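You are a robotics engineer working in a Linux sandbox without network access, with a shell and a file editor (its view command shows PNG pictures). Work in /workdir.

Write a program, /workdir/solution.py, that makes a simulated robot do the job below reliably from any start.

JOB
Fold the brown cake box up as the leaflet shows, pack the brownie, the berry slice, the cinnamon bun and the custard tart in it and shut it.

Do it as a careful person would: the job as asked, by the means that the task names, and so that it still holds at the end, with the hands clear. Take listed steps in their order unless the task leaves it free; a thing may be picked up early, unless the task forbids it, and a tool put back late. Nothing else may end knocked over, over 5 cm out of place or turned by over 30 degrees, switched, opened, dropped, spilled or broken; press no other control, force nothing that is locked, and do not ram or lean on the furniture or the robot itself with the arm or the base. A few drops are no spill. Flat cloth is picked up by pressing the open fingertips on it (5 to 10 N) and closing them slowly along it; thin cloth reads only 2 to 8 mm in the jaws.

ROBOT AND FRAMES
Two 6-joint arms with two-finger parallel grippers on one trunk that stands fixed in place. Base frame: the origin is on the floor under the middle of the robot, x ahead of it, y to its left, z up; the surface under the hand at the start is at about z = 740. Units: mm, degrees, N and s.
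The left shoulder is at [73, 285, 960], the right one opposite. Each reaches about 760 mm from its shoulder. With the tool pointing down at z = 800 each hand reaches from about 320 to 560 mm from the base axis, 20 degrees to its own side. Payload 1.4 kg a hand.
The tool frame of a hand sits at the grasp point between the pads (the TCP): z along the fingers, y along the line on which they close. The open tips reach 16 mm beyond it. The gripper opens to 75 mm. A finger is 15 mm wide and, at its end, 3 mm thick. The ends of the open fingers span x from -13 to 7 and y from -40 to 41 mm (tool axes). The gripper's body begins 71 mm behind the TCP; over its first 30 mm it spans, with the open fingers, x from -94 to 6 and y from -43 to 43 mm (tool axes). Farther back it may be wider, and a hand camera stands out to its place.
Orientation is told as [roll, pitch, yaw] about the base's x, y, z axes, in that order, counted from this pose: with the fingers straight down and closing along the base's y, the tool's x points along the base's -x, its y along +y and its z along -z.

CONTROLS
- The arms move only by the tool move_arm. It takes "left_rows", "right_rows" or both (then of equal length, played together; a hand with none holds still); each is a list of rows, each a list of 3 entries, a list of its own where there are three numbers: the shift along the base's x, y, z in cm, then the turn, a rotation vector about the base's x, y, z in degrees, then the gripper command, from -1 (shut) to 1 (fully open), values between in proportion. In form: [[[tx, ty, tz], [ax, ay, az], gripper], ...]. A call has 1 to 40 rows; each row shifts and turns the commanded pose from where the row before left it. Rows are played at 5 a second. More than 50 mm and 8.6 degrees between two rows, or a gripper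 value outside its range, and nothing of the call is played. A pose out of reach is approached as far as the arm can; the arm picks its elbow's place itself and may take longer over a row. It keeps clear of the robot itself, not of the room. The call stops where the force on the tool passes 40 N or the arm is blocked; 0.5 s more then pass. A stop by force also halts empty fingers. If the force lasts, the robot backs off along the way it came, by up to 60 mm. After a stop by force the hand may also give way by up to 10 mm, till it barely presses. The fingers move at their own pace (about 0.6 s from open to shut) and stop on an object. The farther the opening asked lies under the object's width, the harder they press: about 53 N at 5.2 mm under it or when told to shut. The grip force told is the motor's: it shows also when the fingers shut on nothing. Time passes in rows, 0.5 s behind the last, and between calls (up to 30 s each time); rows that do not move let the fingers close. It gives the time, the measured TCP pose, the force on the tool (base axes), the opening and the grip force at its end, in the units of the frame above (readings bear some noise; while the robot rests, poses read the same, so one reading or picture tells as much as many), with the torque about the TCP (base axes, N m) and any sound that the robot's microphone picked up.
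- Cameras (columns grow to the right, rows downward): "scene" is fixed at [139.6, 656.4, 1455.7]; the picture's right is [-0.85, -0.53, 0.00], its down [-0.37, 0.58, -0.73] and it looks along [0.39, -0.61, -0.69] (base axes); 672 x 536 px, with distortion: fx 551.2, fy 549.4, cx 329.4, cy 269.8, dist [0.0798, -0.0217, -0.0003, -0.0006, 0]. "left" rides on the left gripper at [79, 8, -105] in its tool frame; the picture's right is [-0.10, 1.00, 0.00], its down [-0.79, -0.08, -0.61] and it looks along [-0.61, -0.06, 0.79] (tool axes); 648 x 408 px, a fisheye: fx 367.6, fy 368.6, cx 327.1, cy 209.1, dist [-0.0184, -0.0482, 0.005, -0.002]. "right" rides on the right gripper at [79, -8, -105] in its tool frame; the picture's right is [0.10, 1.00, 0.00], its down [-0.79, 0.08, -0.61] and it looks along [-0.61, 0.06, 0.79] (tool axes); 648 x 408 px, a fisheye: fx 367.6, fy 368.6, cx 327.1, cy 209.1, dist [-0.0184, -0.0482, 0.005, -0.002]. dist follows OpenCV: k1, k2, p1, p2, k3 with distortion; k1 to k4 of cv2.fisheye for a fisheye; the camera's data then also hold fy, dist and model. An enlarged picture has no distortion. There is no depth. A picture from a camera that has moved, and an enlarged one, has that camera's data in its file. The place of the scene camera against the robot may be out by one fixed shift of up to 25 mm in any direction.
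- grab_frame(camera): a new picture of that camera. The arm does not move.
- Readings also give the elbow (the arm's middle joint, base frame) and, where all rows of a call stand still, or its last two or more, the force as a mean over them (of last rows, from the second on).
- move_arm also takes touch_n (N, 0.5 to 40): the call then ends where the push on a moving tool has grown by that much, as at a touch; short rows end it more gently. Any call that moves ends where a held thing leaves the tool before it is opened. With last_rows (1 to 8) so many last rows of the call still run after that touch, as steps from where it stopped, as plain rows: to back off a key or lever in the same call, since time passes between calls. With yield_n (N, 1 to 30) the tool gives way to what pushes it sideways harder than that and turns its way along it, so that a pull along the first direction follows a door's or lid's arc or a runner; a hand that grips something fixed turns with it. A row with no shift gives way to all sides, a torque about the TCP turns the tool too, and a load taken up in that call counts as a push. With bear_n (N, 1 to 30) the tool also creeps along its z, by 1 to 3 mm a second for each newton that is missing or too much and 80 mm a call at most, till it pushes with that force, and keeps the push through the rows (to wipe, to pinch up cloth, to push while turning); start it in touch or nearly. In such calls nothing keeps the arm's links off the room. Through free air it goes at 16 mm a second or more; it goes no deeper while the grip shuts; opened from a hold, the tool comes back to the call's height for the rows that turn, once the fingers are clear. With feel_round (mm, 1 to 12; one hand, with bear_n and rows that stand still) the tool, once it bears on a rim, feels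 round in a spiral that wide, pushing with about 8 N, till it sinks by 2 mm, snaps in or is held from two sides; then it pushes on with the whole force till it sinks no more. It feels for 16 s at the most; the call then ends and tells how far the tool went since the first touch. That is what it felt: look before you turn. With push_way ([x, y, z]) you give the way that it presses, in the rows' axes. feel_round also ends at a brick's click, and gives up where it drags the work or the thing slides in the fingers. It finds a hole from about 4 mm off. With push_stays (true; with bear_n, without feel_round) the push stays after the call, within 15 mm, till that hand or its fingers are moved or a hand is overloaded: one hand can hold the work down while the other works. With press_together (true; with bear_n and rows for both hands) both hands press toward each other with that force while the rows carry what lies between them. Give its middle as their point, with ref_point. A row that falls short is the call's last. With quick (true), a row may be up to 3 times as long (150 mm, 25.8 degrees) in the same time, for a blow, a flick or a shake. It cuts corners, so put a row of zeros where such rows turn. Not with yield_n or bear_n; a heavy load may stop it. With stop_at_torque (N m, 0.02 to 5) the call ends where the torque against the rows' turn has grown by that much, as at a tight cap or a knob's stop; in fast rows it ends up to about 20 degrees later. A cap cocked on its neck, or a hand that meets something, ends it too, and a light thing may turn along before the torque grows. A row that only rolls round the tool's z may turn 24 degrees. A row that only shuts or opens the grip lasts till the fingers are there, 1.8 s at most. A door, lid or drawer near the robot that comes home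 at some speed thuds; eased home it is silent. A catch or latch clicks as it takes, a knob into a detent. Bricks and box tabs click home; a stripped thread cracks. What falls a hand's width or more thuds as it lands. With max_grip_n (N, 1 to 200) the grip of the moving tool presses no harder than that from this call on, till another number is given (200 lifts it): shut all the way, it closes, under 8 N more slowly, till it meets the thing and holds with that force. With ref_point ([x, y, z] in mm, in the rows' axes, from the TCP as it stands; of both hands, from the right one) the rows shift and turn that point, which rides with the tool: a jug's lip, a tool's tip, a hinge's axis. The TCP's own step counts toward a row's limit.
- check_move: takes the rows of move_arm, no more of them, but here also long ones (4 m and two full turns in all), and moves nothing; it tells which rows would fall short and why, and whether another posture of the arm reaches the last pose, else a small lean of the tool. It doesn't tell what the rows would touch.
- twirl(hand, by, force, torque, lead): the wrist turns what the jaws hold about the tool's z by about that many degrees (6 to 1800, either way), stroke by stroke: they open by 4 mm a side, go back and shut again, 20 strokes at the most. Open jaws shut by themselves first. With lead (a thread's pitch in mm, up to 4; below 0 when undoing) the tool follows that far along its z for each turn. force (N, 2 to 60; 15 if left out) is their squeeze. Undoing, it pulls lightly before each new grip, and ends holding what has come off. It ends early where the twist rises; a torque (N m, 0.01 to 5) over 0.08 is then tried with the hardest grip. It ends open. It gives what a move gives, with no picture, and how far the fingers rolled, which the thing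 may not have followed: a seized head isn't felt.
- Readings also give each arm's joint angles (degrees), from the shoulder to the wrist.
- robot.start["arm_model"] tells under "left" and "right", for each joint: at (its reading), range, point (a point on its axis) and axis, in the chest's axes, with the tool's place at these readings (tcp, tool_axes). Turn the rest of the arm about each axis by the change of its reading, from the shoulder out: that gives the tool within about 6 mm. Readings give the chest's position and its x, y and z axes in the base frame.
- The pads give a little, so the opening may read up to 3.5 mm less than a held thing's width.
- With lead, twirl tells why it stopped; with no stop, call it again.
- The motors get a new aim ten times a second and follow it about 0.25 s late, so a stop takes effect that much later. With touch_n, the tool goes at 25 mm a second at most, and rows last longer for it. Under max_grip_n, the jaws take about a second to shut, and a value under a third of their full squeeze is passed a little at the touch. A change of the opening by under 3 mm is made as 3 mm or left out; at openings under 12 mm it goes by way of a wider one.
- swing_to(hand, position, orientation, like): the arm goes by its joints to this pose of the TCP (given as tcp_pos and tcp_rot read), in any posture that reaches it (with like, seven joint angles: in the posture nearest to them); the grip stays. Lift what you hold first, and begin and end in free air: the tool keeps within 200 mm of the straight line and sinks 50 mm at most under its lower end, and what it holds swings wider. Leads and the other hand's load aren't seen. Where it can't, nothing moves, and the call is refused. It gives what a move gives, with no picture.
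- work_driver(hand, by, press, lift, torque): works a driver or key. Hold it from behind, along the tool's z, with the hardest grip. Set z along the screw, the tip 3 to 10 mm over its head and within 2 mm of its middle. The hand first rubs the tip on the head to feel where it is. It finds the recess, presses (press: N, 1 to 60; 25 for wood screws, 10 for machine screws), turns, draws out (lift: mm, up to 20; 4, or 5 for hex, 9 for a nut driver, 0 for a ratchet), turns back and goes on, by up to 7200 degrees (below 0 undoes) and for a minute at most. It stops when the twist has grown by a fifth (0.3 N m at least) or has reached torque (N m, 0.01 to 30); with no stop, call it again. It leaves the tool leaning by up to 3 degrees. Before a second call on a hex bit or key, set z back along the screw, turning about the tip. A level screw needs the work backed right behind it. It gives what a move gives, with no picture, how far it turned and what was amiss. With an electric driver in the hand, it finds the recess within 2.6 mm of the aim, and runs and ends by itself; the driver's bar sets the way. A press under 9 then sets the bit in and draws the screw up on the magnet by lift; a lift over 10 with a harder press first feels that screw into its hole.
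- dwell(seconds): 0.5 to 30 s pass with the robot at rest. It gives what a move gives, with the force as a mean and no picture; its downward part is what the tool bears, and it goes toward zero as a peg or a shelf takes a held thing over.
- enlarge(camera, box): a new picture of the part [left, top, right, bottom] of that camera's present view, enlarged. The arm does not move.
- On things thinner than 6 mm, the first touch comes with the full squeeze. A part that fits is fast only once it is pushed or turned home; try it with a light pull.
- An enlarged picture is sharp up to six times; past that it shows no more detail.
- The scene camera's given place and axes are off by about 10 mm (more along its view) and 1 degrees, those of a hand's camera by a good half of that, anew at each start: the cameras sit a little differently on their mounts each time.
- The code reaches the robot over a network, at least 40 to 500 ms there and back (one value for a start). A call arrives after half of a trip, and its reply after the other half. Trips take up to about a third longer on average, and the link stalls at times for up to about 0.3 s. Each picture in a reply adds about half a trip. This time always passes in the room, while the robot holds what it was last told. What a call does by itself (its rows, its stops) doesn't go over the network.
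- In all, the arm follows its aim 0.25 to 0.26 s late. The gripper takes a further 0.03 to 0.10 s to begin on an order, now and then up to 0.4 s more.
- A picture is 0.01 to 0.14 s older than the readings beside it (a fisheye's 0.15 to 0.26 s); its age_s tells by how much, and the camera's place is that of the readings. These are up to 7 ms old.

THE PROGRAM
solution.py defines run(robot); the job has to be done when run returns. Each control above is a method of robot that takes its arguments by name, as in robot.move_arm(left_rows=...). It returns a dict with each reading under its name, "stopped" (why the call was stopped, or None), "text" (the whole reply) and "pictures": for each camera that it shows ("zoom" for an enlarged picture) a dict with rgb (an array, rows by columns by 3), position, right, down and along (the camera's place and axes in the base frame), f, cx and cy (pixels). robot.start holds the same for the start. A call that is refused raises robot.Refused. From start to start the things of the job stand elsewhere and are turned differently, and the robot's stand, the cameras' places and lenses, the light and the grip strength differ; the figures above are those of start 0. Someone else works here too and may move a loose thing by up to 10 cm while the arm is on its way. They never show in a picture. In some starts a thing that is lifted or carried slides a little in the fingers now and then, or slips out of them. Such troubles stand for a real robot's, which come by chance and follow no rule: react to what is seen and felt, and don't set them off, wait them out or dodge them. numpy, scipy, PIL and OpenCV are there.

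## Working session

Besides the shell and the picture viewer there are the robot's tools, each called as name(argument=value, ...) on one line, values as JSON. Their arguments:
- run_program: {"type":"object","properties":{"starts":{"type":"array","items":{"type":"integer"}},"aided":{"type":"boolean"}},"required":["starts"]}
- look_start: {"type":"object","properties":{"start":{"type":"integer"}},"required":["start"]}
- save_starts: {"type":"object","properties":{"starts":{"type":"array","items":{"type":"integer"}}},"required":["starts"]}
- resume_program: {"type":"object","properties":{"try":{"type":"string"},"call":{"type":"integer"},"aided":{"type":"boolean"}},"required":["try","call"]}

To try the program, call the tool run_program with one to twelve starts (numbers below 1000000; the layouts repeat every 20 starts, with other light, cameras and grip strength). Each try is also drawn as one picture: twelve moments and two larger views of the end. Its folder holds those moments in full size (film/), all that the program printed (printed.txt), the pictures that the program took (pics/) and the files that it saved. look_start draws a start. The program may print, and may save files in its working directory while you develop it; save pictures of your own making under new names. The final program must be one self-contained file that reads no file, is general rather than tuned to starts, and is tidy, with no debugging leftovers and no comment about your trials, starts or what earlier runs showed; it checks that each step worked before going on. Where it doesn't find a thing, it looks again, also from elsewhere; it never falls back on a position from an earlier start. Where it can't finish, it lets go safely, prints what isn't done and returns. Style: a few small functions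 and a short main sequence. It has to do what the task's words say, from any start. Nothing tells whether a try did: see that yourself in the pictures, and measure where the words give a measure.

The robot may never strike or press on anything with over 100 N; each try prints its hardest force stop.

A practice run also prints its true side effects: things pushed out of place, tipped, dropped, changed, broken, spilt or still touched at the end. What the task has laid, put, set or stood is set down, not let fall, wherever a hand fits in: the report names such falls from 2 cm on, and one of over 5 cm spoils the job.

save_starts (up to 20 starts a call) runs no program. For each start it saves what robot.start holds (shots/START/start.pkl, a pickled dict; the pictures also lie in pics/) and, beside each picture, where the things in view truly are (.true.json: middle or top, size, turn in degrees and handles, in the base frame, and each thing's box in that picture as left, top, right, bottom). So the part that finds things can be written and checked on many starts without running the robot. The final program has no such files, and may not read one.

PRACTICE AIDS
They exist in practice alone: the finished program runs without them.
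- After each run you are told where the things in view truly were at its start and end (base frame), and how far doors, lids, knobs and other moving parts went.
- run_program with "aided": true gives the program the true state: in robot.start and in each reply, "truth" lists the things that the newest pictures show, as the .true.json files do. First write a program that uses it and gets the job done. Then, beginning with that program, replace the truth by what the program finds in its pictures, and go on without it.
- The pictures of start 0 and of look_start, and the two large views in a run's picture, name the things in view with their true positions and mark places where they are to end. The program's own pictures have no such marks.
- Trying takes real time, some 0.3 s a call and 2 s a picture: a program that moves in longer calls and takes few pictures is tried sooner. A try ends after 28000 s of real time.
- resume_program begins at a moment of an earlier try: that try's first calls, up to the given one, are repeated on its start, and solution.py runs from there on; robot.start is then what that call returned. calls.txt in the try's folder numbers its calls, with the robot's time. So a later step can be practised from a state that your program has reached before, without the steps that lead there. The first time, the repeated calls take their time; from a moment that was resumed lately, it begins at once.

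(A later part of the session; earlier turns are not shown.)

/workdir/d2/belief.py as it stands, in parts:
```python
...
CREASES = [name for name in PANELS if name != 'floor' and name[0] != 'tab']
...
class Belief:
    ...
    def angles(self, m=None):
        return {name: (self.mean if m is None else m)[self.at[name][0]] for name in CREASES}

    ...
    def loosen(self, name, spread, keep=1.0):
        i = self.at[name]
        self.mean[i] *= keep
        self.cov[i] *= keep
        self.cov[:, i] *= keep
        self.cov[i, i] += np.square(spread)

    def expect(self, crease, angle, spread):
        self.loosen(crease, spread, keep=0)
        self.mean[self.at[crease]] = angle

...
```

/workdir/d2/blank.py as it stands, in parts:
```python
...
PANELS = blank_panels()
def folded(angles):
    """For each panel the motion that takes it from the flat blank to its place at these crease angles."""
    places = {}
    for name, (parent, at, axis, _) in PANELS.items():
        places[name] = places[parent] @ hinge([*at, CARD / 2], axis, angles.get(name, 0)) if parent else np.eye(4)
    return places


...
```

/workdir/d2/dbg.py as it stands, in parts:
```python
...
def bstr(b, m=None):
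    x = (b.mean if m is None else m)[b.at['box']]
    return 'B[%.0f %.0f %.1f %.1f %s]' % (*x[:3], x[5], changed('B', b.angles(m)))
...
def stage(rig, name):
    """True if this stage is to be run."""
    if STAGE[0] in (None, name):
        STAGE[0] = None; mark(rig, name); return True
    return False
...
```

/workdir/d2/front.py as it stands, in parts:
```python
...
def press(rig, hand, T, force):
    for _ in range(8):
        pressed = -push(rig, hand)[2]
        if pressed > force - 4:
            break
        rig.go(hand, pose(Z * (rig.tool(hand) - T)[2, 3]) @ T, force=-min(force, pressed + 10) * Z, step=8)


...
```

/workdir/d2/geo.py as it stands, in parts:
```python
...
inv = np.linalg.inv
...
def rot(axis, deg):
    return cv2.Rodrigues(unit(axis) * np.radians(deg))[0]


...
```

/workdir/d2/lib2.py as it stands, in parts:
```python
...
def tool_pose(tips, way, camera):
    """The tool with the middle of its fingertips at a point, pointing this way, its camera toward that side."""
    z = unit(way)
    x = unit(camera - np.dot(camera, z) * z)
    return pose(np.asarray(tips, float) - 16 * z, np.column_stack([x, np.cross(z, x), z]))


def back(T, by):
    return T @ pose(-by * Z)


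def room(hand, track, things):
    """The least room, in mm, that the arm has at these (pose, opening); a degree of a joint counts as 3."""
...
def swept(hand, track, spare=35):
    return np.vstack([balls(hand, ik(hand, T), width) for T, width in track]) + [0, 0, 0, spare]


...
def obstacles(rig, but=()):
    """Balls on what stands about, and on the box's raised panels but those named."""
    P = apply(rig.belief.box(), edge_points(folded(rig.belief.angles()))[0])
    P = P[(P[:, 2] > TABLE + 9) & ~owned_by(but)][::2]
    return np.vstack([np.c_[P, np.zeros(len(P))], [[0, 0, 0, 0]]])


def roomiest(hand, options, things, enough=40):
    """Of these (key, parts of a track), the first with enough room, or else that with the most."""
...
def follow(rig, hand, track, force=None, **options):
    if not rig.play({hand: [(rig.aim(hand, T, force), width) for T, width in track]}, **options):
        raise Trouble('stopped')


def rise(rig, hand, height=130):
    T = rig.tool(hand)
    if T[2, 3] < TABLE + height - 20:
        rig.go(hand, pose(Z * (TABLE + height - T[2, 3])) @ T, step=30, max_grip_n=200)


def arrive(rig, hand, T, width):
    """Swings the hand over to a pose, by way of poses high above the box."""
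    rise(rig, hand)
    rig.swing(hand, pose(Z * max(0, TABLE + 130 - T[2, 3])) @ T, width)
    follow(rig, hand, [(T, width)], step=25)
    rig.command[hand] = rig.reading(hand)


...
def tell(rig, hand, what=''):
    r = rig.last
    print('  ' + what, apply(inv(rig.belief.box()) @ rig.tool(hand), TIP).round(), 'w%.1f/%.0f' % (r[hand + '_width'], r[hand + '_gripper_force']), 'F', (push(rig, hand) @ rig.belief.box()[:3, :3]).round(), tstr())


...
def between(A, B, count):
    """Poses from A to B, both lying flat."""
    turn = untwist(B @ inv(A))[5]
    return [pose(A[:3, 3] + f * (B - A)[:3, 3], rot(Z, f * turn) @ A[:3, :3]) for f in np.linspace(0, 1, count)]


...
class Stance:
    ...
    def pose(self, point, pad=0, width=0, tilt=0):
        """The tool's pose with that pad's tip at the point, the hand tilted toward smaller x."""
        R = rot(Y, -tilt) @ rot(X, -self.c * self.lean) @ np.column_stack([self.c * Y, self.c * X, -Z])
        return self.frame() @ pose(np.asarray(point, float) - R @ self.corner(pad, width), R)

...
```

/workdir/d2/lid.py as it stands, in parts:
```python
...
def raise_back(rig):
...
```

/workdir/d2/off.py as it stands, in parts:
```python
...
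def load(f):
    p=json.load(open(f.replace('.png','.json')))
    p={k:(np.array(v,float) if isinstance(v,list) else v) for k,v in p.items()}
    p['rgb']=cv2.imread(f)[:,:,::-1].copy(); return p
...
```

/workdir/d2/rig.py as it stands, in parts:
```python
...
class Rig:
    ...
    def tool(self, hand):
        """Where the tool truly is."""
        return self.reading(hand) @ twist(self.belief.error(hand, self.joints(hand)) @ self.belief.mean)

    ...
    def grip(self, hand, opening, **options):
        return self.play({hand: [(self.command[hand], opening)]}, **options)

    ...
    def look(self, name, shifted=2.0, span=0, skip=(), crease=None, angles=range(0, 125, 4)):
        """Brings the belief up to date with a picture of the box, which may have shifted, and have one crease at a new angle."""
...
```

```bash
cd /workdir/d2; cat front.py side.py e12.py lid.py e14.py dbg.py mk.sh off.py; cat ../tmp/p3.py
```

```text
def hold_tracks(box, s, angle):
    for lean in (50, 35, 20, 0):
        for v in (0, 20, 40):
            for c in (-1, 1):
                T = box @ folded({('side', s): angle})['side', s] @ tool_pose([s * 116, v, 1.5], rot(Z, s * lean) @ (-s * X), c * Y)
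                yield (lean, v, c), [[(pose(70 * Z) @ T, 50), (T, 50)]]


def press(rig, hand, T, force):
    for _ in range(8):
        pressed = -push(rig, hand)[2]
        if pressed > force - 4:
            break
        rig.go(hand, pose(Z * (rig.tool(hand) - T)[2, 3]) @ T, force=-min(force, pressed + 10) * Z, step=8)


def roll_front(rig):
    keys = [([x, 0, z], -1, w, tilt) for x, z, w, tilt in (
        (125, 70, 0, -40), (118, 10, 0, -50), (92, 9, 0, -50), (80, 30, 0, -50), (58, 60, 0, -40), (28, 80, 0, -30), (0, 86, 0, -20),
        (-18, 82, 14, -22), (-30, 68, 38, -22), (-36, 55, 42, -18), (-35, 41, 39, -8), (-28, 29, 31, 0), (-21, 21, 22, 0))]
    h = choose(rig, 'right', 'front', (15,), (0, 10, 15, 20), keys, obstacles(rig, [('ear', s, -1) for s in (-1, 1)] + family('front')))
    arm = swept('right', [(h.pose(*key), key[2]) for key in keys[5:]])
    key, _ = roomiest('left', hold_tracks(rig.belief.box(), -1, 93), np.vstack([obstacles(rig, [('side', -1)]), arm]), 10)
    come, = dict(hold_tracks(rig.belief.box(), -1, 93))[key]
    arrive(rig, 'left', *come[0])
    rig.look('left', shifted=5)
    come, = dict(hold_tracks(rig.belief.box(), -1, 93))[key]
    follow(rig, 'left', come, step=20)
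    rig.grip('left', 0, max_grip_n=200, wait=3)
    press(rig, 'left', come[1][0], 16); tell(rig, 'left', 'hold')
    rig.belief.expect(('side', -1), 92, 2)
    for key in (([30, 0, 130], 0, 0, 0), ([100, 0, 110], 0, 0, -20), keys[0]):
        arrive(rig, 'right', h.pose(*key), 0)
        rig.look('right', shifted=3)
    h.go(*[h.stop(*k) for k in keys[1:5]], h.stop(*keys[5], (-3, 0, 0)), h.stop(*keys[6], (-4, 0, 0)), step=10, turn=4); tell(rig, 'right', 'up')
    for k, f in zip(keys[7:], ((-5, 0, -2), (-5, 0, -4), (-4, 0, -5), (-2, 0, -5), (0, 0, -5), (0, 0, -5), (0, 0, -5))):
        h.go(h.stop(*k, f), step=8, turn=4); tell(rig, 'right', 'in')


def fine():
    print('     ', ' '.join('%s=%.1f' % (short(k), tang(k)) for k in ('front', 'rim', 'inner', ('side', 1), ('side', -1), ('ear', 1, -1), ('ear', -1, -1))))


def finish(rig):
    h = Stance(rig, 'right', crease_frame('front', 15), -1, 15)
    fine()
    h.go(h.stop([1.5, 0, 20], 1, 30, 3), h.stop([1.5, 0, 8], 1, 30, 3, -2 * Z), step=4, turn=3); tell(rig, 'right', 'deep'); fine()
    for w, tilt in ((24, 0), (20, -2), (16, -4), (12, -4), (8, -3), (0, 0)):
        h.go(h.stop([1.5, 0, 8], 1, max(w, 9), tilt, opening=w), step=3, turn=3); tell(rig, 'right', 'shut'); fine()
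    for grip in (25, 12):
        h.go(h.stop([-3, 0, h.tip()[2] - 1], 0, 0, 0, -0.5 * grip * Z), step=3, max_grip_n=grip, wait=3); tell(rig, 'right', 'down'); fine()
    h.go(h.stop([-3, 0, 22], 0, 45), h.stop([-3, 0, 110], 0, 45), step=15, max_grip_n=200); tell(rig, 'right', 'free')
    for name in ('front', 'rim', 'inner', ('side', 1), ('side', -1), ('ear', 1, -1), ('ear', -1, -1)):
        rig.belief.expect(name, 90, 2)
    rig.look('right')




def arc(angle, r):
    """A point on the outer face of a flap at this angle, in its crease's frame, and the way into that face."""
    way, normal = rot(Y, -angle) @ X, rot(Y, -angle) @ Z
    return 1.5 * Z + r * way - 1.5 * normal, normal


def flatten(rig, s, r=46):
    name = ('side', s)
    start = rig.belief.angles()[name]
    keys = [(arc(start, 38)[0] + [22, 0, 70], -1, 0, 0), (arc(start, 38)[0] + [22, 0, 0], -1, 0, 0), (arc(150, r)[0], -1, 0, 0)]
    h = choose(rig, 'left', name, (30, 0), (10, 20, 0, -10), keys, np.vstack([obstacles(rig, family(name)), swept('right', [(rig.tool('right'), 0)])]))
    arrive(rig, 'left', h.pose(*keys[0]), 0)
    rig.look('left', shifted=5)
    h.go(h.stop(*keys[1]), *[h.stop(arc(a, min(r, 38 + (a - start) / 5))[0], -1, 0, 0, arc(a, r)[1] * (a - start) / 15) for a in np.linspace(start, 138, 8)], step=8)
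    print('tip', h.tip(-1), h.push(), tang(name))
    for f in (12, 22, 30, 34, 34):
        ok = h.go(h.stop(h.tip(-1), -1, 0, 0, (-f / 4, 0, -f)), step=4)
        print('tip', ok, h.tip(-1), h.push(), tang(name), tang(('ear', s, 1)), tang(('ear', s, -1)))
    h.go(h.stop(h.tip(-1), -1, 0, 0), h.stop(arc(120, 46)[0], -1, 0, 0), h.stop(arc(95, 46)[0], -1, 0, 0), h.stop([15, 0, 100], -1, 0, 0), step=10)
    print('rest', tang(name), tstr())
    rig.belief.expect(name, 88, 4)
    rig.look('left', shifted=5)


def seat(rig, u):
    h = Stance(rig, 'right', crease_frame('front', u), -1, 15)
    arrive(rig, 'right', h.pose([-6, 0, 85]), 0)
    rig.look('right')
    rig.settle('right', h.pose([-6, 0, 60]))
    for f in (6, 12, 20, 28):
        h.go(h.stop([-6, 0, min(h.tip()[2], 56)], force=-f * Z), step=4); tell(rig, 'right', 'seat'); fine()
    h.go(h.stop([-6, 0, 100])); fine()


def trial(rig):
    global VERBOSE
    VERBOSE = False
    if stage(rig, 'g'):
        seat(rig, 15)
        rig.grip('left', 50, wait=2)
        park(rig, 'left')
        park(rig, 'right')
        rig.look('scene'); fine()
    if stage(rig, 'h'): pass


def tip_tracks(box):
    for lean in (-25, -10, -40):
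        for s in (-1, 1):
            for v in (0, 25):
                for c in (-1, 1):
                    grasp = folded({('side', s): 90})['side', s] @ tool_pose([s * 110, v, 1.5], rot(Z, s * lean) @ (-s * X), c * Y)
                    T = box @ grasp
                    yield (lean, s, v, c), ([(back(T, 60), 50), (T, 50)], [(box @ hinge([0, 91.5, 0], -X, a) @ grasp, 0) for a in np.linspace(0, 90, 16)])


def raise_back(rig):
    belief = rig.belief
    key, parts = roomiest('left', tip_tracks(belief.box()), obstacles(rig, PANELS))
    arrive(rig, 'left', *parts[0][0])
    rig.look('left', shifted=10)
    come, arc = dict(tip_tracks(belief.box()))[key]
    follow(rig, 'left', come, step=20)
    rig.grip('left', 0, max_grip_n=200, wait=4); tell(rig, 'left', 'pinch')
    for part in (arc, arc[::-1]):
        follow(rig, 'left', part, -4 * Z, step=15, turn=6); tell(rig, 'left', 'tip')
    rig.grip('left', 40, wait=2)
    follow(rig, 'left', come[::-1], step=20)
    belief.expect('back', 42, 6); belief.expect('lid', -2, 2)
    rig.look('left', shifted=8)
    rig.look('scene', shifted=0)
    print('back', bstr(belief), tstr())


def hold_front(rig):
    keys = [([-3.5, 0, 90], 0, 45, 0), ([-3.5, 0, 20], 0, 45, 0)]
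    h = choose(rig, 'right', 'front', (0, 20, -20), (0, 10, 20), keys, obstacles(rig, PANELS))
    arrive(rig, 'right', h.pose(*keys[0]), 45)
    rig.look('right', shifted=3)
    h.go(h.stop(*keys[1]), step=20)
    rig.grip('right', 0, max_grip_n=200, wait=3)
    press(rig, 'right', h.pose(*keys[1]), 22); tell(rig, 'right', 'hold')


def wing_tracks(box, angles, s):
    name = ('wing', s)
    for raised in (0, 15, 30, 45):
        now = {**angles, 'back': angles['back'] + raised}
        grasp = tool_pose([s * 114, 279, 1.5], -Y, -s * X)
        def at(a, f=1):
            return box @ folded({**angles, 'back': angles['back'] + raised * f, name: a})[name] @ grasp
        yield raised, ([(back(at(angles[name], 0), 75), 50), (at(angles[name], 0), 50)], [(at(a, min(1, i / 6)), 0) for i, a in enumerate(np.linspace(angles[name], 132, 13))],
                       [(at(a, f), 0) for a, f in zip(np.linspace(132, 70, 7), np.linspace(1, 0, 7))], [(at(70, 0), 30), (back(at(70, 0), 75), 30)])


def fork_track(box, angles, s):
    lid = box @ folded(angles)['lid']
    def at(d, z, l=279):
        return lid @ tool_pose([s * (82.3 + d), l, z], -Y, -s * X)
    return [(at(48, 7, 350), 50), (at(48, 7), 50)], [(at(d, 7), 50) for d in (20, 0, -20, -38)], [(at(-38, 7, 350), 50)]


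def fold_wing(rig, s):
    name, belief = ('wing', s), rig.belief
    things = swept('right', [(rig.tool('right'), 9)])
    key, parts = roomiest('left', wing_tracks(belief.box(), belief.angles(), s), things, 30)
    arrive(rig, 'left', *parts[0][0])
    belief.loosen('back', 2); belief.loosen('lid', 1)
    rig.look('left', shifted=3); print(bstr(belief))
    come, turn, unturn, go = dict(wing_tracks(belief.box(), belief.angles(), s))[key]
    follow(rig, 'left', come, step=20)
    rig.grip('left', 0, max_grip_n=200, wait=3); tell(rig, 'left', 'pinch')
    follow(rig, 'left', turn, step=12, turn=6); tell(rig, 'left', 'most')
    follow(rig, 'left', unturn, step=12, turn=8)
    rig.grip('left', go[0][1], wait=2)
    follow(rig, 'left', go, step=20); tell(rig, 'left', 'free')
    belief.expect(name, 68, 6)
    arrive(rig, 'left', *fork_track(belief.box(), belief.angles(), s)[0][0])
    belief.loosen('back', 2); belief.loosen('lid', 1)
    rig.look('left', shifted=3); print(bstr(belief))
    come, sweep, go = fork_track(belief.box(), belief.angles(), s)
    follow(rig, 'left', come, step=20)
    for k in sweep:
        follow(rig, 'left', [k], step=6); tell(rig, 'left', 'fork')
    rig.grip('left', 13, wait=4); tell(rig, 'left', 'squeeze')
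    rig.grip('left', 50, wait=2)
    follow(rig, 'left', go, step=15); tell(rig, 'left', 'free')
    belief.expect(name, 90, 6)
    rig.look('left', shifted=3); print(bstr(belief))


def trial(rig):
    global VERBOSE
    VERBOSE = False
    if stage(rig, 'h'):
        raise_back(rig)
        hold_front(rig)
    if stage(rig, 'i'):
        fold_wing(rig, 1)
        fold_wing(rig, -1)
    if stage(rig, 'j'): pass


import pickle
np.set_printoptions(precision=1, suppress=True, linewidth=200)
LOG = []
TRUE = {}
NAMES = {'front wall': 'front', 'wall top': 'rim', 'inner wall': 'inner', 'back wall': 'back', 'lid': 'lid', 'lid flap': 'tuck'}
for _n, _s in (('left', -1), ('right', 1)):
    NAMES.update({_n + ' side': ('side', _s), _n + ' front ear': ('ear', _s, -1), _n + ' back ear': ('ear', _s, 1), _n + ' lid wing': ('wing', _s)})
def short(k): return k if isinstance(k, str) else k[0] + ''.join('-+'[s > 0] for s in k[1:])
def take(r):
    for t in r.get('truth') or []:
        n = t['name'].replace('brown cake box', '').strip()
        TRUE[NAMES.get(n, n or 'box')] = t
def tang(k): return TRUE.get(k, {}).get('now', np.nan)
def tstr(r=None):
    if r: take(r)
    b = TRUE.get('box', {})
    return 'T[%s %s%s %s]' % (' '.join('%.0f' % v for v in b.get('centre', [])), b.get('yaw'), ' tilt%s' % b['tilt'] if b.get('tilt') else '', changed('T', {k: t['now'] for k, t in TRUE.items() if 'now' in t}))
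SEEN = {}
def changed(kind, d):
    out = [(k, a) for k, a in d.items() if abs(a - SEEN.get((kind, k), 0)) > 2]
    SEEN.update({(kind, k): a for k, a in out})
    return ' '.join('%s=%.0f' % (short(k), a) for k, a in out)
def bstr(b, m=None):
    x = (b.mean if m is None else m)[b.at['box']]
    return 'B[%.0f %.0f %.1f %.1f %s]' % (*x[:3], x[5], changed('B', b.angles(m)))
def note(rig, ways):
    take(rig.last)
    odd = [re.sub(r' \(the readings.*|, approached as far as the arm can| on the tool passed its limit| \((left|right) hand\)', '', l)[:130] for l in rig.last['text'].split('\n') if not l.startswith(('left_', 'right_', 'chest', 'clock', 'stops so')) and 'joints allow' not in l]
    if odd: print('  ! %.0f' % rig.last['clock'], odd)
    LOG.append({'r': {k: v for k, v in rig.last.items() if k != 'pictures'}, 'cmd': dict(rig.command)})
def noted(rig, name, pic, camera, mean, matched, sought):
    take(rig.last)
    im = pic['rgb'].copy()
    i, uv, n, outline = visible_edges(pic, rig.belief.places(mean, camera))
    for p, o in zip(uv, outline): cv2.circle(im, tuple((p * 8).astype(int).tolist()), 8, (0, 255, 255) if o else (255, 0, 0), -1, cv2.LINE_AA, 3)
    k = len(LOG); cv2.imwrite('v%03d_%s.jpg' % (k, name), im[:, :, ::-1])
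    LOG.append({'r': {k: v for k, v in rig.last.items() if k != 'pictures'}, 'pic': {k: v for k, v in pic.items() if k not in ('grey', 'brown', 'clear')}, 'cam': name, 'mean': mean, 'cov': rig.belief.cov.copy(), 'mount': dict(rig.mount), 'told': rig.told, 'true': dict(TRUE)})
    if VERBOSE: print('  v%03d %s %d/%d' % (k, name, matched, sought), bstr(rig.belief, mean), tstr())
VERBOSE = True
def tips(rig, h):
    T = inv(rig.belief.box()) @ rig.tool(h); w = rig.width(h)
    return np.round(apply(T, [[0, -w / 2, 16], [0, w / 2, 16]]), 1)
def say(rig, h, what=''):
    r = rig.last
    print(what, '%.0fs' % r['clock'], h[0], *tips(rig, h), 'w%.1f/%.0fN' % (r[h + '_width'], r[h + '_gripper_force']), 'F', np.round(-np.array(r[h + '_ft_force']) @ rig.belief.box()[:3, :3]), tstr())
class Counted:
    def __init__(s, robot, n): s.r, s.n, s.start, s.Refused = robot, n, robot.start, robot.Refused
    def __getattr__(s, k):
        def f(**kw):
            out = getattr(s.r, k)(**kw); s.n += 1; take(out); return out
        return f
def mark(rig, name):
    d = {k: v for k, v in rig.__dict__.items() if k not in ('robot', 'belief', 'last')}
    pickle.dump({'rig': d, 'belief': rig.belief.__dict__, 'last': {k: v for k, v in rig.last.items() if k != 'pictures'}, 'n': rig.robot.n, 'name': name, 'true': TRUE}, open('mark_%s.pkl' % name, 'wb'))
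    print('== mark', name, 'call', rig.robot.n, '%.0fs' % rig.last['clock'], tstr())
STAGE = [None]
def stage(rig, name):
    """True if this stage is to be run."""
    if STAGE[0] in (None, name):
        STAGE[0] = None; mark(rig, name); return True
    return False
def run(robot):
    take(robot.start)
    if 'RESUME' in globals():
        import base64, zlib
        d = pickle.loads(zlib.decompress(base64.b64decode(RESUME)))
        rig = Rig.__new__(Rig); rig.__dict__.update(d['rig']); rig.belief = Belief(); rig.belief.__dict__.update(d['belief'])
        rig.last, rig.robot, STAGE[0] = d['last'], Counted(robot, d['n']), d['name']; TRUE.update(d['true'])
    else: rig = Rig(Counted(robot, 0))
    try: trial(rig)
    finally: pickle.dump(LOG, open('log.pkl', 'wb'))
#!/bin/bash
# mk.sh [-r mark.pkl] files...
R=""; if [ "$1" = "-r" ]; then R=$(realpath $2); shift 2; fi
cd /workdir/d2; cat geo.py arm.py blank.py eye.py belief.py rig.py "$@" dbg.py > ../solution.py
if [ -n "$R" ]; then python3 -c "
import base64,zlib,pickle,sys
b=open('$R','rb').read(); print('RESUME =',base64.b64encode(zlib.compress(b))); print('resume at call',pickle.loads(b)['n'],file=sys.stderr)" >> ../solution.py; fi
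python3 -m py_compile ../solution.py
import json,pickle,os,sys,time
_d='/workdir/d2'
for _f in os.environ.get('MODS','geo').split(): exec(open(f'{_d}/{_f}.py').read())
np.set_printoptions(precision=2,suppress=True,linewidth=170)
def load(f):
    p=json.load(open(f.replace('.png','.json')))
    p={k:(np.array(v,float) if isinstance(v,list) else v) for k,v in p.items()}
    p['rgb']=cv2.imread(f)[:,:,::-1].copy(); return p
def save(f,rgb): cv2.imwrite(f,np.ascontiguousarray(rgb[:,:,::-1]))
def start(i):
    s=pickle.load(open(f'/workdir/shots/{i}/start.pkl','rb')); th={}
    for c in('scene','left','right'):
        for x in json.load(open(f'/workdir/shots/{i}/pics/000_{c}.true.json'))['things']: th[x['name'].replace('brown cake box','').strip()]=x
    return s,th
def sheet(ims,cols,f,scale=1):
    ims=[cv2.resize(i,None,fx=scale,fy=scale,interpolation=cv2.INTER_AREA) if scale!=1 else i for i in ims]
    h=max(i.shape[0] for i in ims);w=max(i.shape[1] for i in ims)
    W=np.full((h*((len(ims)+cols-1)//cols),w*cols,3),255,np.uint8)
    for k,i in enumerate(ims): W[k//cols*h:k//cols*h+i.shape[0],k%cols*w:k%cols*w+i.shape[1]]=i if i.ndim==3 else i[...,None]
    save(f,W)
def dots(im,uv,col=(0,255,255),r=1):
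    for p in uv:
        if np.all(np.abs(p)<5000): cv2.circle(im,tuple((p*8).astype(int).tolist()),int(r*8),col,-1,cv2.LINE_AA,3)
    return im
def tool_of(r,h): return pose(r[h+'_tcp_pos'],Rotation.from_euler('xyz',r[h+'_tcp_rot'],degrees=True).as_matrix()@DOWN)
import os
os.environ['MODS']='geo arm blank eye belief rig lib2 lib3 front lid'
exec(open('/workdir/d2/off.py').read())
none=np.array([[0,0,0,0.]])
ang={n:0 for n in CREASES}; ang.update({'back':42,'lid':-2})
for pl in ((340,120,6),(340,60,0),(340,180,0),(400,120,0),(400,120,-20),(340,120,-20),(340,120,25),(400,60,0)):
    box=pose([pl[0],pl[1],740],rot(Z,pl[2]))
    best=lambda opts:max(((round(room('left',[k for p in parts for k in p],none)),key) for key,parts in opts),key=lambda b:b[0])
    print(pl,'tip',best(tip_tracks(box)),'wings',[best(wing_tracks(box,ang,s)) for s in(-1,1)],'fork',[best([(0,fork_track(box,ang,s))])[0] for s in(-1,1)])
```

View /workdir/start0/pics/000_scene.png

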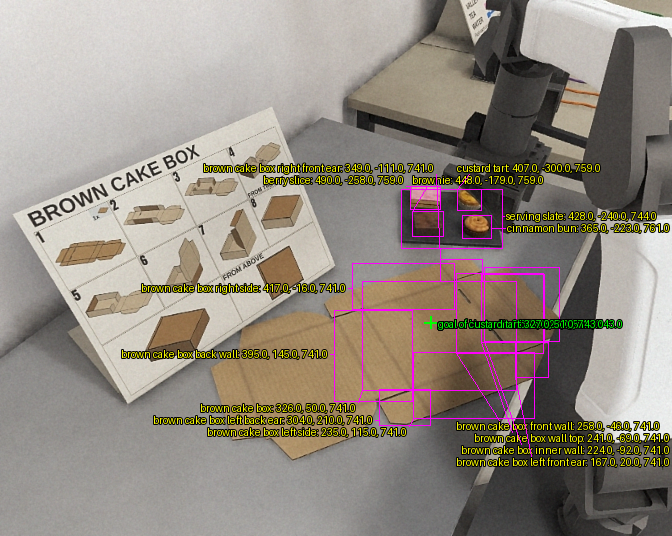

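```bash
cd /workdir; cat > tmp/p4.py <<'E'
import os
os.environ['MODS']='geo arm blank eye belief rig lib2 lib3 front lid'
exec(open('/workdir/d2/off.py').read())
none=np.array([[0,0,0,0.]])
ang={n:0 for n in CREASES}; ang.update({'back':43,'lid':0})
from functools import lru_cache
@lru_cache(None)
def place(name,b,a): return folded({**ang,'back':b,name:a})[name]
def wing(box,s):
    name=('wing',s)
    for c in (-1,1):
      for phi in (0,20,-15):
        for raised in (0,25):
          g=tool_pose([s*114,279,1.5],rot(Z,-s*phi)@-Y,c*s*X)
          yield (c,phi,raised),[(back(box@place(name,43,15)@g,60),50)]+[(box@place(name,43+raised*min(1,i/2),a)@g,0) for i,a in enumerate((15,55,95,132))]
def fork(box,s):
    for c in (-1,1):
      for phi in (0,25,-25):
          lid=box@place('lid',43,0)
          at=lambda d,l=279: lid@tool_pose([s*(82.3+d),l,7],rot(Z,-s*phi)@-Y,c*s*X)
          yield (c,phi),[(at(35,340),50),(at(35),50),(at(-38),50),(at(-38,340),50)]
best=lambda opts:max(((round(room('left',tr,none)),key) for key,tr in opts),key=lambda b:b[0])
for yaw in (15,30,45,60):
  for x,y in ((340,0),(340,80),(340,160),(400,0),(400,80),(400,160),(460,80)):
    box=pose([x,y,740],rot(Z,yaw))
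    print((x,y,yaw),'wings',[best(wing(box,s)) for s in(-1,1)],'fork',[best(fork(box,s)) for s in(-1,1)])
E
python3 tmp/p4.py
```

```text
(340, 0, 15) wings [(-104, (-1, 20, 0)), (77, (-1, 0, 25))] fork [(14, (1, 0)), (75, (-1, 0))]
(340, 80, 15) wings [(24, (1, 0, 0)), (29, (-1, 0, 25))] fork [(14, (1, 0)), (66, (-1, -25))]
(340, 160, 15) wings [(19, (1, 20, 0)), (-102, (1, 0, 0))] fork [(14, (1, 25)), (66, (-1, -25))]
(400, 0, 15) wings [(2, (-1, 20, 0)), (69, (-1, 0, 25))] fork [(61, (1, 0)), (93, (-1, -25))]
(400, 80, 15) wings [(44, (1, 0, 0)), (17, (-1, 0, 25))] fork [(44, (1, 25)), (100, (-1, -25))]
(400, 160, 15) wings [(43, (1, 20, 0)), (-109, (1, 0, 0))] fork [(44, (1, 25)), (100, (-1, -25))]
(460, 80, 15) wings [(11, (1, 0, 0)), (-101, (-1, -15, 25))] fork [(59, (1, 25)), (119, (-1, -25))]
(340, 0, 30) wings [(34, (-1, 20, 0)), (90, (-1, 0, 25))] fork [(13, (1, -25)), (69, (-1, 0))]
(340, 80, 30) wings [(8, (1, -15, 0)), (65, (-1, 0, 25))] fork [(13, (1, -25)), (61, (-1, 0))]
(340, 160, 30) wings [(9, (1, 0, 0)), (24, (-1, 0, 25))] fork [(3, (1, 0)), (58, (-1, -25))]
(400, 0, 30) wings [(32, (-1, 20, 0)), (111, (-1, 0, 25))] fork [(20, (1, -25)), (101, (-1, 0))]
(400, 80, 30) wings [(-99, (1, -15, 0)), (77, (-1, 0, 25))] fork [(20, (1, -25)), (76, (-1, 0))]
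(400, 160, 30) wings [(29, (1, 0, 0)), (29, (-1, 0, 25))] fork [(19, (1, 0)), (66, (-1, -25))]
(460, 80, 30) wings [(6, (-1, 20, 0)), (80, (-1, 0, 25))] fork [(60, (1, 0)), (82, (-1, -25))]
(340, 0, 45) wings [(34, (-1, 0, 25)), (66, (-1, 20, 25))] fork [(14, (-1, 0)), (38, (-1, 25))]
(340, 80, 45) wings [(34, (-1, 20, 0)), (70, (-1, 0, 25))] fork [(13, (-1, 25)), (34, (-1, 0))]
(340, 160, 45) wings [(3, (-1, 20, 0)), (45, (-1, 0, 25))] fork [(2, (1, -25)), (34, (-1, 0))]
(400, 0, 45) wings [(34, (-1, 0, 0)), (75, (-1, 0, 25))] fork [(13, (-1, 25)), (70, (-1, 25))]
(400, 80, 45) wings [(34, (-1, 20, 0)), (84, (-1, 0, 25))] fork [(13, (-1, 25)), (65, (-1, 0))]
(400, 160, 45) wings [(4, (1, 0, 0)), (70, (-1, 0, 25))] fork [(13, (1, -25)), (67, (-1, 0))]
(460, 80, 45) wings [(42, (-1, 20, 0)), (114, (-1, 0, 25))] fork [(43, (1, -25)), (90, (-1, 0))]
(340, 0, 60) wings [(34, (-1, 0, 0)), (40, (-1, 20, 0))] fork [(14, (-1, 0)), (13, (1, -25))]
(340, 80, 60) wings [(34, (-1, 0, 0)), (36, (-1, 20, 0))] fork [(14, (-1, 0)), (13, (-1, 25))]
(340, 160, 60) wings [(23, (-1, 0, 25)), (38, (-1, 0, 25))] fork [(12, (-1, 25)), (14, (-1, 0))]
(400, 0, 60) wings [(34, (-1, 0, 0)), (62, (-1, 20, 0))] fork [(14, (-1, 0)), (24, (1, -25))]
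(400, 80, 60) wings [(34, (-1, 0, 25)), (67, (-1, 20, 25))] fork [(14, (-1, 0)), (40, (-1, 25))]
(400, 160, 60) wings [(34, (-1, 0, 25)), (73, (-1, 0, 25))] fork [(13, (-1, 25)), (37, (-1, 0))]
(460, 80, 60) wings [(51, (-1, 0, 25)), (77, (-1, 20, 0))] fork [(20, (-1, 25)), (79, (-1, 25))]
```

```bash
cd /workdir; cat tmp/t5.py; python3 tmp/t5.py; python3 - <<'E'
import json
for i in (0,4):
    for x in json.load(open(f'/workdir/shots/{i}/pics/000_scene.true.json'))['things']:
        if 'brown cake' not in x['name']: print(i,x)
E
```

```text
import os; os.environ['MODS']='geo arm blank'
exec(open('d2/off.py').read())
ims=[]
xs=np.arange(860,60,-2.6); ys=np.arange(740,-480,-2.6)
G=np.stack(np.meshgrid(xs,ys,indexing='ij'),-1); G=np.concatenate([G,np.full(G.shape[:2]+(1,),740)],-1)
for i in range(20):
    s,th=start(i); pic=s['pictures']['scene']
    P=apply(inv(camera_pose(pic)),G); uv=project(pic,P)
    im=sample(pic['rgb'],uv); im[(uv<0).any(-1)|(uv[...,0]>671)|(uv[...,1]>535)]=0
    im=np.ascontiguousarray(im)
    px=lambda p:(int((740-p[1])/2.6),int((860-p[0])/2.6))
    for x in range(200,900,100): cv2.line(im,px((x,740)),px((x,700)),(255,255,0),1)
    cv2.line(im,px((400,740)),px((400,-480)),(255,255,0),1); cv2.line(im,px((60,0)),px((860,0)),(255,255,0),1)
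    b=th['']; B=pose(b['centre'],rot(Z,b['yaw']))
    for n,p in PANELS.items():
        cv2.polylines(im,[np.array([px(apply(B,[*q,0])) for q in p[3]])],True,(255,0,0),1)
    b=th.get('serving slate')
    if b:
        B=pose(b['centre'],rot(Z,b['yaw'])); cv2.polylines(im,[np.array([px(apply(B,[u*85,v*95,0])) for u,v in((1,1),(1,-1),(-1,-1),(-1,1))])],True,(0,255,0),1)
    cv2.putText(im,str(i),(5,20),0,.7,(255,255,255),2); ims.append(im)
sheet(ims,4,'tmp/a.png')
0 {'name': 'brownie', 'centre': [448.0, -179.0, 759.0], 'size': [52.0, 52.0, 22.0], 'yaw': -60.0, 'tilt': 0, 'foot_top_z': [748.0, 770.0], 'box': [412, 211, 443, 236]}
0 {'name': 'berry slice', 'centre': [490.0, -258.0, 759.0], 'size': [46.0, 58.0, 22.0], 'yaw': -66.0, 'tilt': 0, 'foot_top_z': [748.0, 770.0], 'box': [410, 186, 440, 209]}
0 {'name': 'cinnamon bun', 'centre': [365.0, -223.0, 761.0], 'size': [54.0, 54.0, 27.0], 'yaw': -43.0, 'tilt': 0, 'foot_top_z': [748.0, 775.0], 'box': [462, 215, 491, 238]}
0 {'name': 'custard tart', 'centre': [407.0, -300.0, 759.0], 'size': [54.0, 54.0, 22.0], 'yaw': -63.0, 'tilt': 0, 'foot_top_z': [748.0, 770.0], 'box': [457, 189, 481, 210]}
0 {'name': 'serving slate', 'centre': [428.0, -240.0, 744.0], 'size': [170.0, 190.0, 8.0], 'yaw': -63.0, 'tilt': 0, 'foot_top_z': [740.0, 748.0], 'box': [401, 189, 502, 248]}
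4 {'name': 'brownie', 'centre': [419.0, -92.0, 759.0], 'size': [52.0, 52.0, 22.0], 'yaw': -3.0, 'tilt': 0, 'foot_top_z': [748.0, 770.0], 'box': [316, 149, 348, 175]}
4 {'name': 'berry slice', 'centre': [508.0, -101.0, 759.0], 'size': [46.0, 58.0, 22.0], 'yaw': -9.0, 'tilt': 0, 'foot_top_z': [748.0, 770.0], 'box': [278, 139, 310, 166]}
4 {'name': 'cinnamon bun', 'centre': [410.0, -186.0, 761.0], 'size': [54.0, 54.0, 27.0], 'yaw': 14.0, 'tilt': 0, 'foot_top_z': [748.0, 775.0], 'box': [338, 131, 362, 150]}
4 {'name': 'custard tart', 'centre': [498.0, -193.0, 759.0], 'size': [54.0, 54.0, 22.0], 'yaw': -6.0, 'tilt': 0, 'foot_top_z': [748.0, 770.0], 'box': [302, 122, 326, 142]}
4 {'name': 'serving slate', 'centre': [459.0, -143.0, 744.0], 'size': [170.0, 190.0, 8.0], 'yaw': -6.0, 'tilt': 0, 'foot_top_z': [740.0, 748.0], 'box': [267, 128, 375, 186]}
```

View /workdir/tmp/a.png

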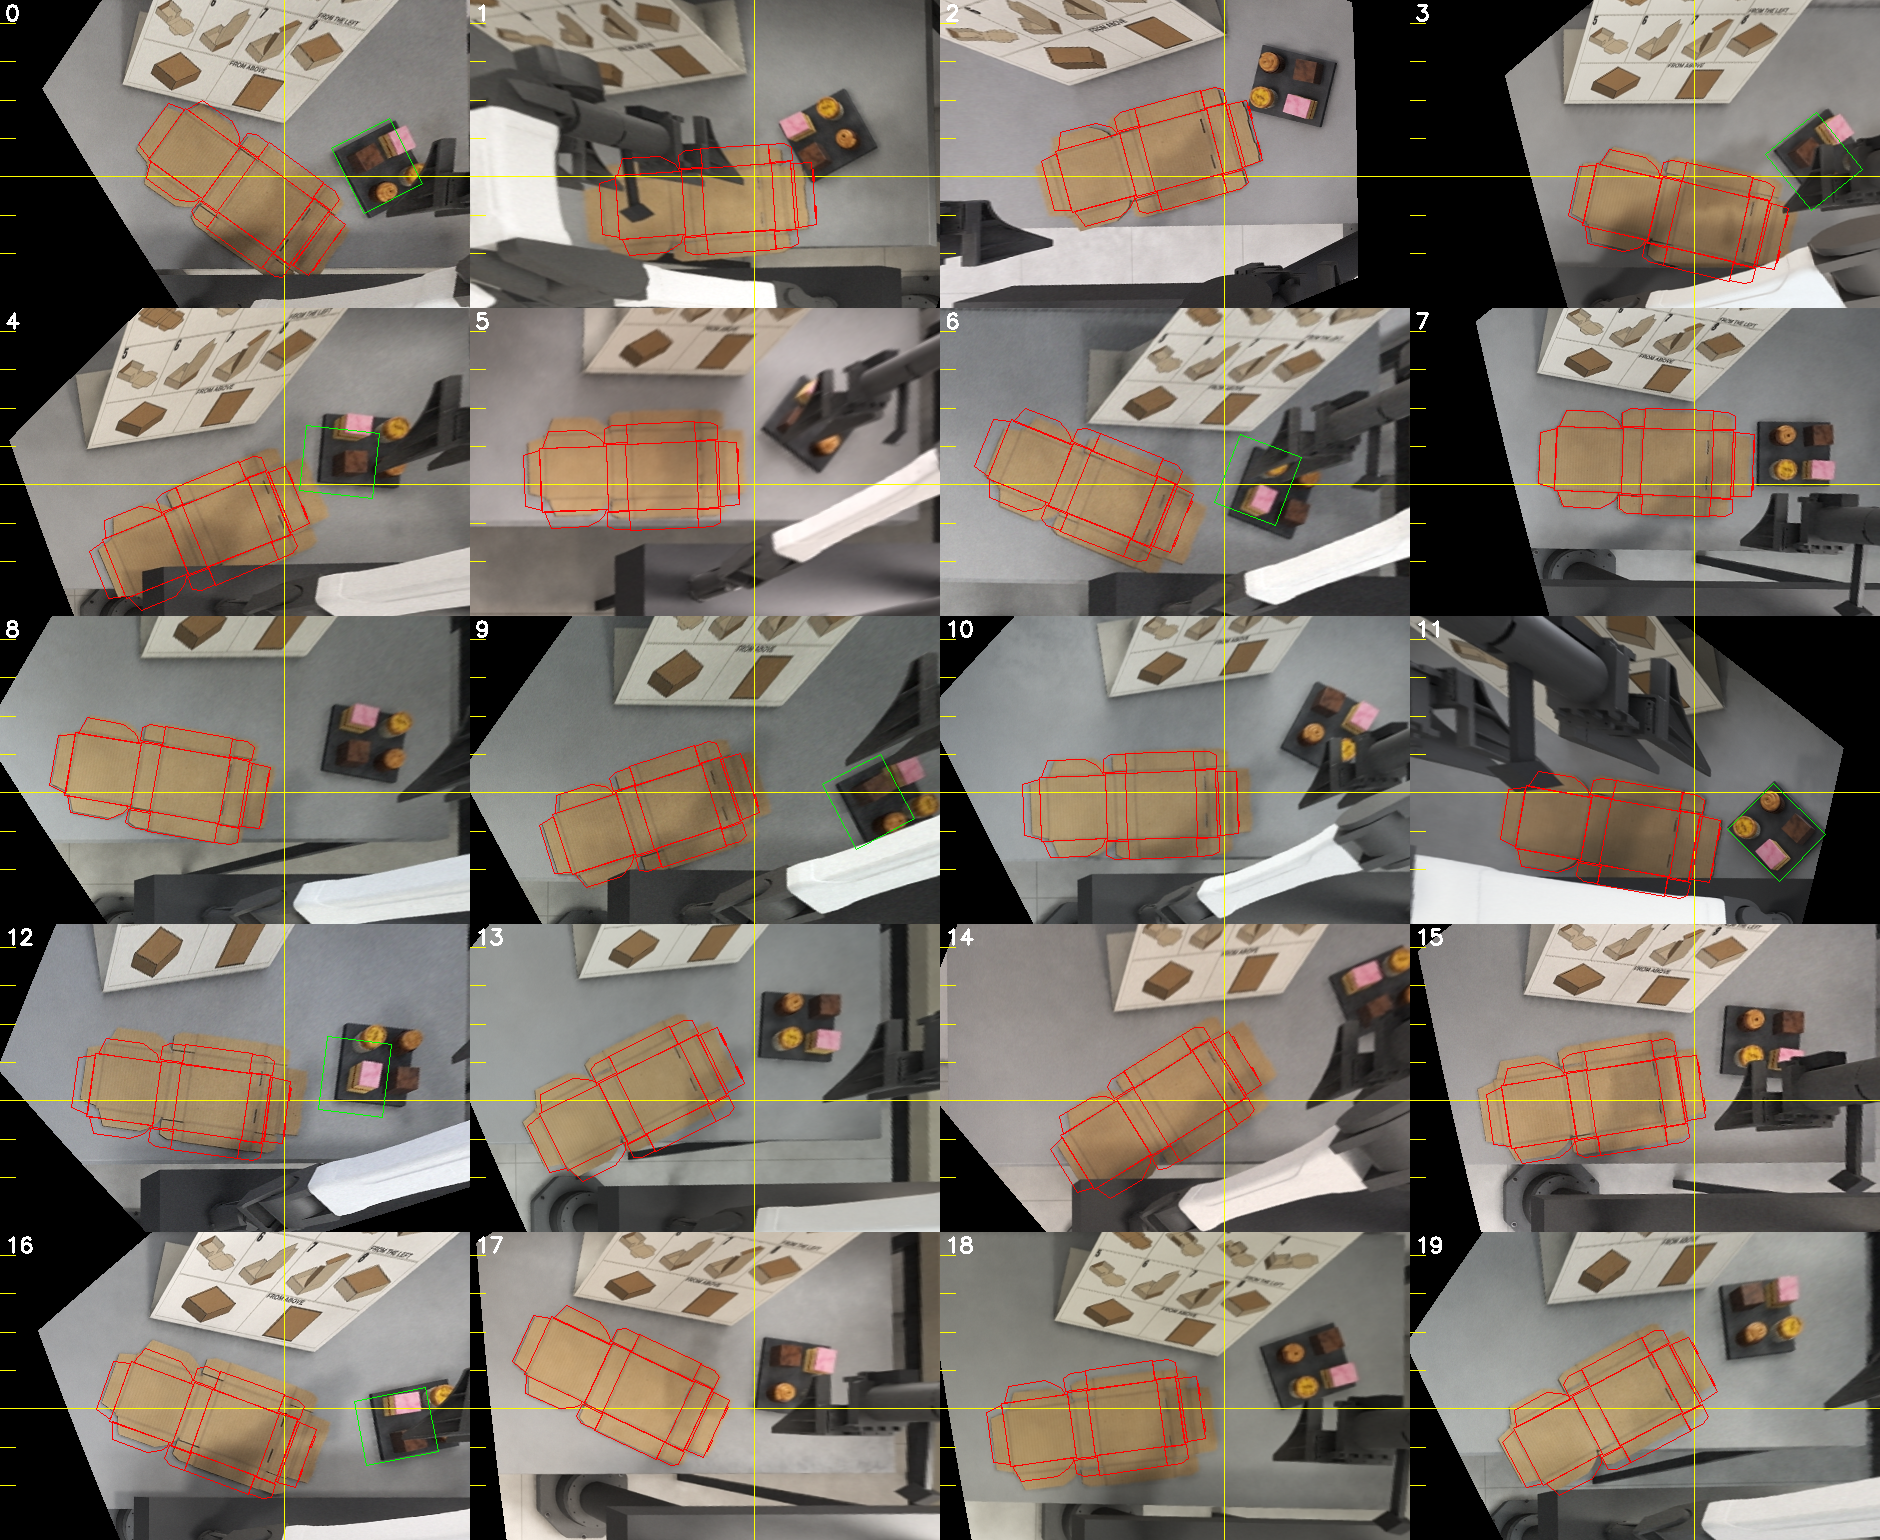

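```bash
cd /workdir/d2; python3 - <<'E'
s=open('lid.py').read()
s=s[:s.index('def hold_front')]
s+='''def front_tracks(box, goal):
    for lean in (15, 30, 40):
        for u in (0, -30):
            for c in (-1, 1):
                grasp = tool_pose([u, -88, 22], rot(Y, -lean) @ -Z, c * X)
                yield (lean, u, c), ([(back(box @ grasp, 75), 45), (box @ grasp, 45)], [(B @ grasp, 0) for B in between(box, goal, 10)])


def hold_front(rig, x, y, yaw):
    belief = rig.belief
    goal = pose([x, y, belief.box()[2, 3]], rot(Z, yaw))
    key, parts = roomiest('right', front_tracks(belief.box(), goal), obstacles(rig, PANELS), 25)
    arrive(rig, 'right', *parts[0][0])
    rig.look('right', shifted=3)
    come, way = dict(front_tracks(belief.box(), goal))[key]
    follow(rig, 'right', come, step=20)
    rig.grip('right', 0, max_grip_n=200, wait=3)
    follow(rig, 'right', way, -2 * Z, step=15, turn=3)
    press(rig, 'right', way[-1][0], 18); tell(rig, 'right', 'hold')
    belief.mean[belief.at['box'][[0, 1, 5]]] = x, y, yaw
    rig.look('scene', shifted=8)


def wing_tracks(box, angles, s):
    name = ('wing', s)
    for raised in (0, 25):
        for lean in (0, 20, -15):
            for c in (-1, 1):
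                grasp = tool_pose([s * 114, 279, 1.5], rot(Z, -s * lean) @ -Y, c * s * X)
                def at(a, f=1):
                    return box @ folded({**angles, 'back': angles['back'] + raised * f, name: a})[name] @ grasp
                yield (raised, lean, c), ([(back(at(15, 0), 75), 56), (at(15, 0), 56)], [(at(a, min(1, i / 6)), 0) for i, a in enumerate(np.linspace(15, 132, 13))],
                       [(at(a, f), 0) for a, f in zip(np.linspace(132, 72, 7), np.linspace(1, 0, 7))], [(at(72, 0), 30), (back(at(72, 0), 75), 30)])


def fork_tracks(box, angles, s):
    lid = box @ folded(angles)['lid']
    for lean in (0, 25, -25):
        for c in (-1, 1):
            def at(d, z, l=279):
                return lid @ tool_pose([s * (82.3 + d), l, z], rot(Z, -s * lean) @ -Y, c * s * X)
            yield (lean, c), ([(at(50, 6, 345), 44), (at(50, 6), 44)], [(at(20, 6), 44), (at(0, 6), 44), (at(-15, 4), 36), (at(-25, 3), 26)], [(at(-25, 3), 50), (at(-25, 3, 345), 50)])


def tuck_tracks(box, angles):
    for low in (25, 43):
        for lean in (0, 20, -20):
            for c in (-1, 1):
                grasp = tool_pose([0, 329, 1.5], rot(Z, lean) @ -Y, c * X)
                def at(a, f):
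                    return box @ folded({**angles, 'back': angles['back'] * (1 - f) + low * f, 'tuck': a})['tuck'] @ grasp
                yield (low, lean, c), ([(back(at(32, 0), 70), 75), (at(32, 0), 75)], [(at(a, f), 0) for a, f in zip(np.linspace(32, 125, 10), np.linspace(0, 1, 10))],
                       [(at(a, f), 0) for a, f in zip(np.linspace(125, 66, 7), np.linspace(1, 0, 7))], [(at(66, 0), 30), (back(at(66, 0), 70), 30)])


def approach(rig, tracks):
    belief = rig.belief
    key, parts = roomiest('left', tracks(), swept('right', [(rig.tool('right'), 9)]), 30)
    arrive(rig, 'left', *parts[0][0])
    belief.loosen('back', 2); belief.loosen('lid', 1)
    print('  look', rig.look('left', shifted=3), bstr(belief))
    come, *rest = dict(tracks())[key]
    follow(rig, 'left', come, step=20)
    return rest


def roll_flap(rig, name, tracks):
    turn, unturn, go = approach(rig, tracks)
    rig.grip('left', 0, max_grip_n=200, wait=3); tell(rig, 'left', 'pinch')
    follow(rig, 'left', turn, step=12, turn=6); tell(rig, 'left', 'most')
    follow(rig, 'left', unturn, step=12, turn=8)
    rig.grip('left', go[0][1], wait=2)
    follow(rig, 'left', go, step=20); tell(rig, 'left', 'free')
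    rig.belief.expect(name, 68, 6)


def fold_wing(rig, s):
    name, belief = ('wing', s), rig.belief
    roll_flap(rig, name, lambda: wing_tracks(belief.box(), belief.angles(), s))
    sweep, go = approach(rig, lambda: fork_tracks(belief.box(), belief.angles(), s))
    for k in sweep:
        follow(rig, 'left', [k], step=6); tell(rig, 'left', 'fork')
    rig.grip('left', 0, max_grip_n=30, wait=6); tell(rig, 'left', 'squeeze')
    rig.grip('left', 50, max_grip_n=200, wait=2)
    follow(rig, 'left', go, step=15); tell(rig, 'left', 'free')
    belief.expect(name, 95, 6)
'''
open('lid.py','w').write(s)
open('e14.py','w').write('''

def trial(rig):
    global VERBOSE
    VERBOSE = False
    if stage(rig, 'h'):
        raise_back(rig)
        hold_front(rig, 390, 140, 25)
    if stage(rig, 'i'):
        fold_wing(rig, 1)
    if stage(rig, 'j'):
        fold_wing(rig, -1)
    if stage(rig, 'k'):
        roll_flap(rig, 'tuck', lambda: tuck_tracks(rig.belief.box(), rig.belief.angles()))
    if stage(rig, 'l'): pass
''')
E
cd ..; cat > tmp/p3.py <<'E'
import os
os.environ['MODS']='geo arm blank eye belief rig lib2 lib3 front lid'
exec(open('/workdir/d2/off.py').read())
none=np.array([[0,0,0,0.]])
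ang={n:0 for n in CREASES}; ang.update({'back':42,'lid':-2})
for pl in ((390,140,25),(390,100,20),(400,160,30),(420,120,20),(380,170,30)):
    box=pose([pl[0],pl[1],740],rot(Z,pl[2]))
    def best(opts,h='left',th=none): return max(((round(room(h,[k for p in parts for k in p[::2]+p[-1:]],th)),key) for key,parts in opts),key=lambda b:b[0])
    r=best(front_tracks(box,box),'right'); th=swept('right',dict(front_tracks(box,box))[r[1]][1][-1:])
    print(pl,'hold',r,'wings',[best(wing_tracks(box,ang,s),th=th) for s in(-1,1)],'fork',[best(fork_tracks(box,ang,s),th=th) for s in(-1,1)],'tuck',best(tuck_tracks(box,ang),th=th))
E
python3 tmp/p3.py; d2/mk.sh -r runs/055*/mark_h.pkl lib2.py lib3.py front.py lid.py e14.py; ls runs | tail -3
```

```text
(390, 140, 25) hold (74, (15, -30, -1)) wings [(15, (0, 0, 1)), (6, (25, 0, -1))] fork [(9, (0, 1)), (61, (-25, -1))] tuck (42, (25, 20, -1))
(390, 100, 20) hold (74, (15, 0, -1)) wings [(25, (0, 0, 1)), (12, (25, 0, -1))] fork [(19, (0, 1)), (75, (-25, -1))] tuck (50, (25, 20, -1))
(400, 160, 30) hold (69, (30, 0, -1)) wings [(11, (0, 0, 1)), (12, (25, 0, -1))] fork [(8, (0, 1)), (56, (-25, -1))] tuck (41, (25, 20, -1))
(420, 120, 20) hold (74, (15, -30, -1)) wings [(38, (0, 20, 1)), (-99, (0, -15, -1))] fork [(30, (25, 1)), (97, (-25, -1))] tuck (72, (25, 20, -1))
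(380, 170, 30) hold (69, (30, 0, -1)) wings [(7, (0, 0, 1)), (4, (25, 0, -1))] fork [(8, (0, 1)), (50, (-25, -1))] tuck (33, (25, 20, -1))
054_start30
055_start30
056_start30resume at call 330
```

```bash
cd /workdir/d2; python3 - <<'E'
s=open('lid.py').read()
s=s.replace('''def wing_tracks(''','''def shift(rig, x, y, yaw):
    belief = rig.belief
    rise(rig, 'left', 260)
    box, goal = belief.box(), pose([x, y, belief.box()[2, 3]], rot(Z, yaw))
    way = [(B @ inv(box) @ rig.tool('right'), 0) for B in between(box, goal, 8)]
    follow(rig, 'right', way, -2 * Z, step=15, turn=3)
    press(rig, 'right', way[-1][0], 18); tell(rig, 'right', 'hold')
    belief.mean[belief.at['box'][[0, 1, 5]]] = x, y, yaw
    rig.look('scene', shifted=8)


def wing_tracks(''')
open('lid.py','w').write(s)
s=open('e14.py').read()
s=s.replace("390, 140, 25","385, 120, 38").replace("        fold_wing(rig, -1)","        shift(rig, 420, 120, 15)\n        fold_wing(rig, -1)")
open('e14.py','w').write(s)
E
cd ..; d2/mk.sh -r runs/055*/mark_h.pkl lib2.py lib3.py front.py lid.py e14.py
```

```text
resume at call 330
```

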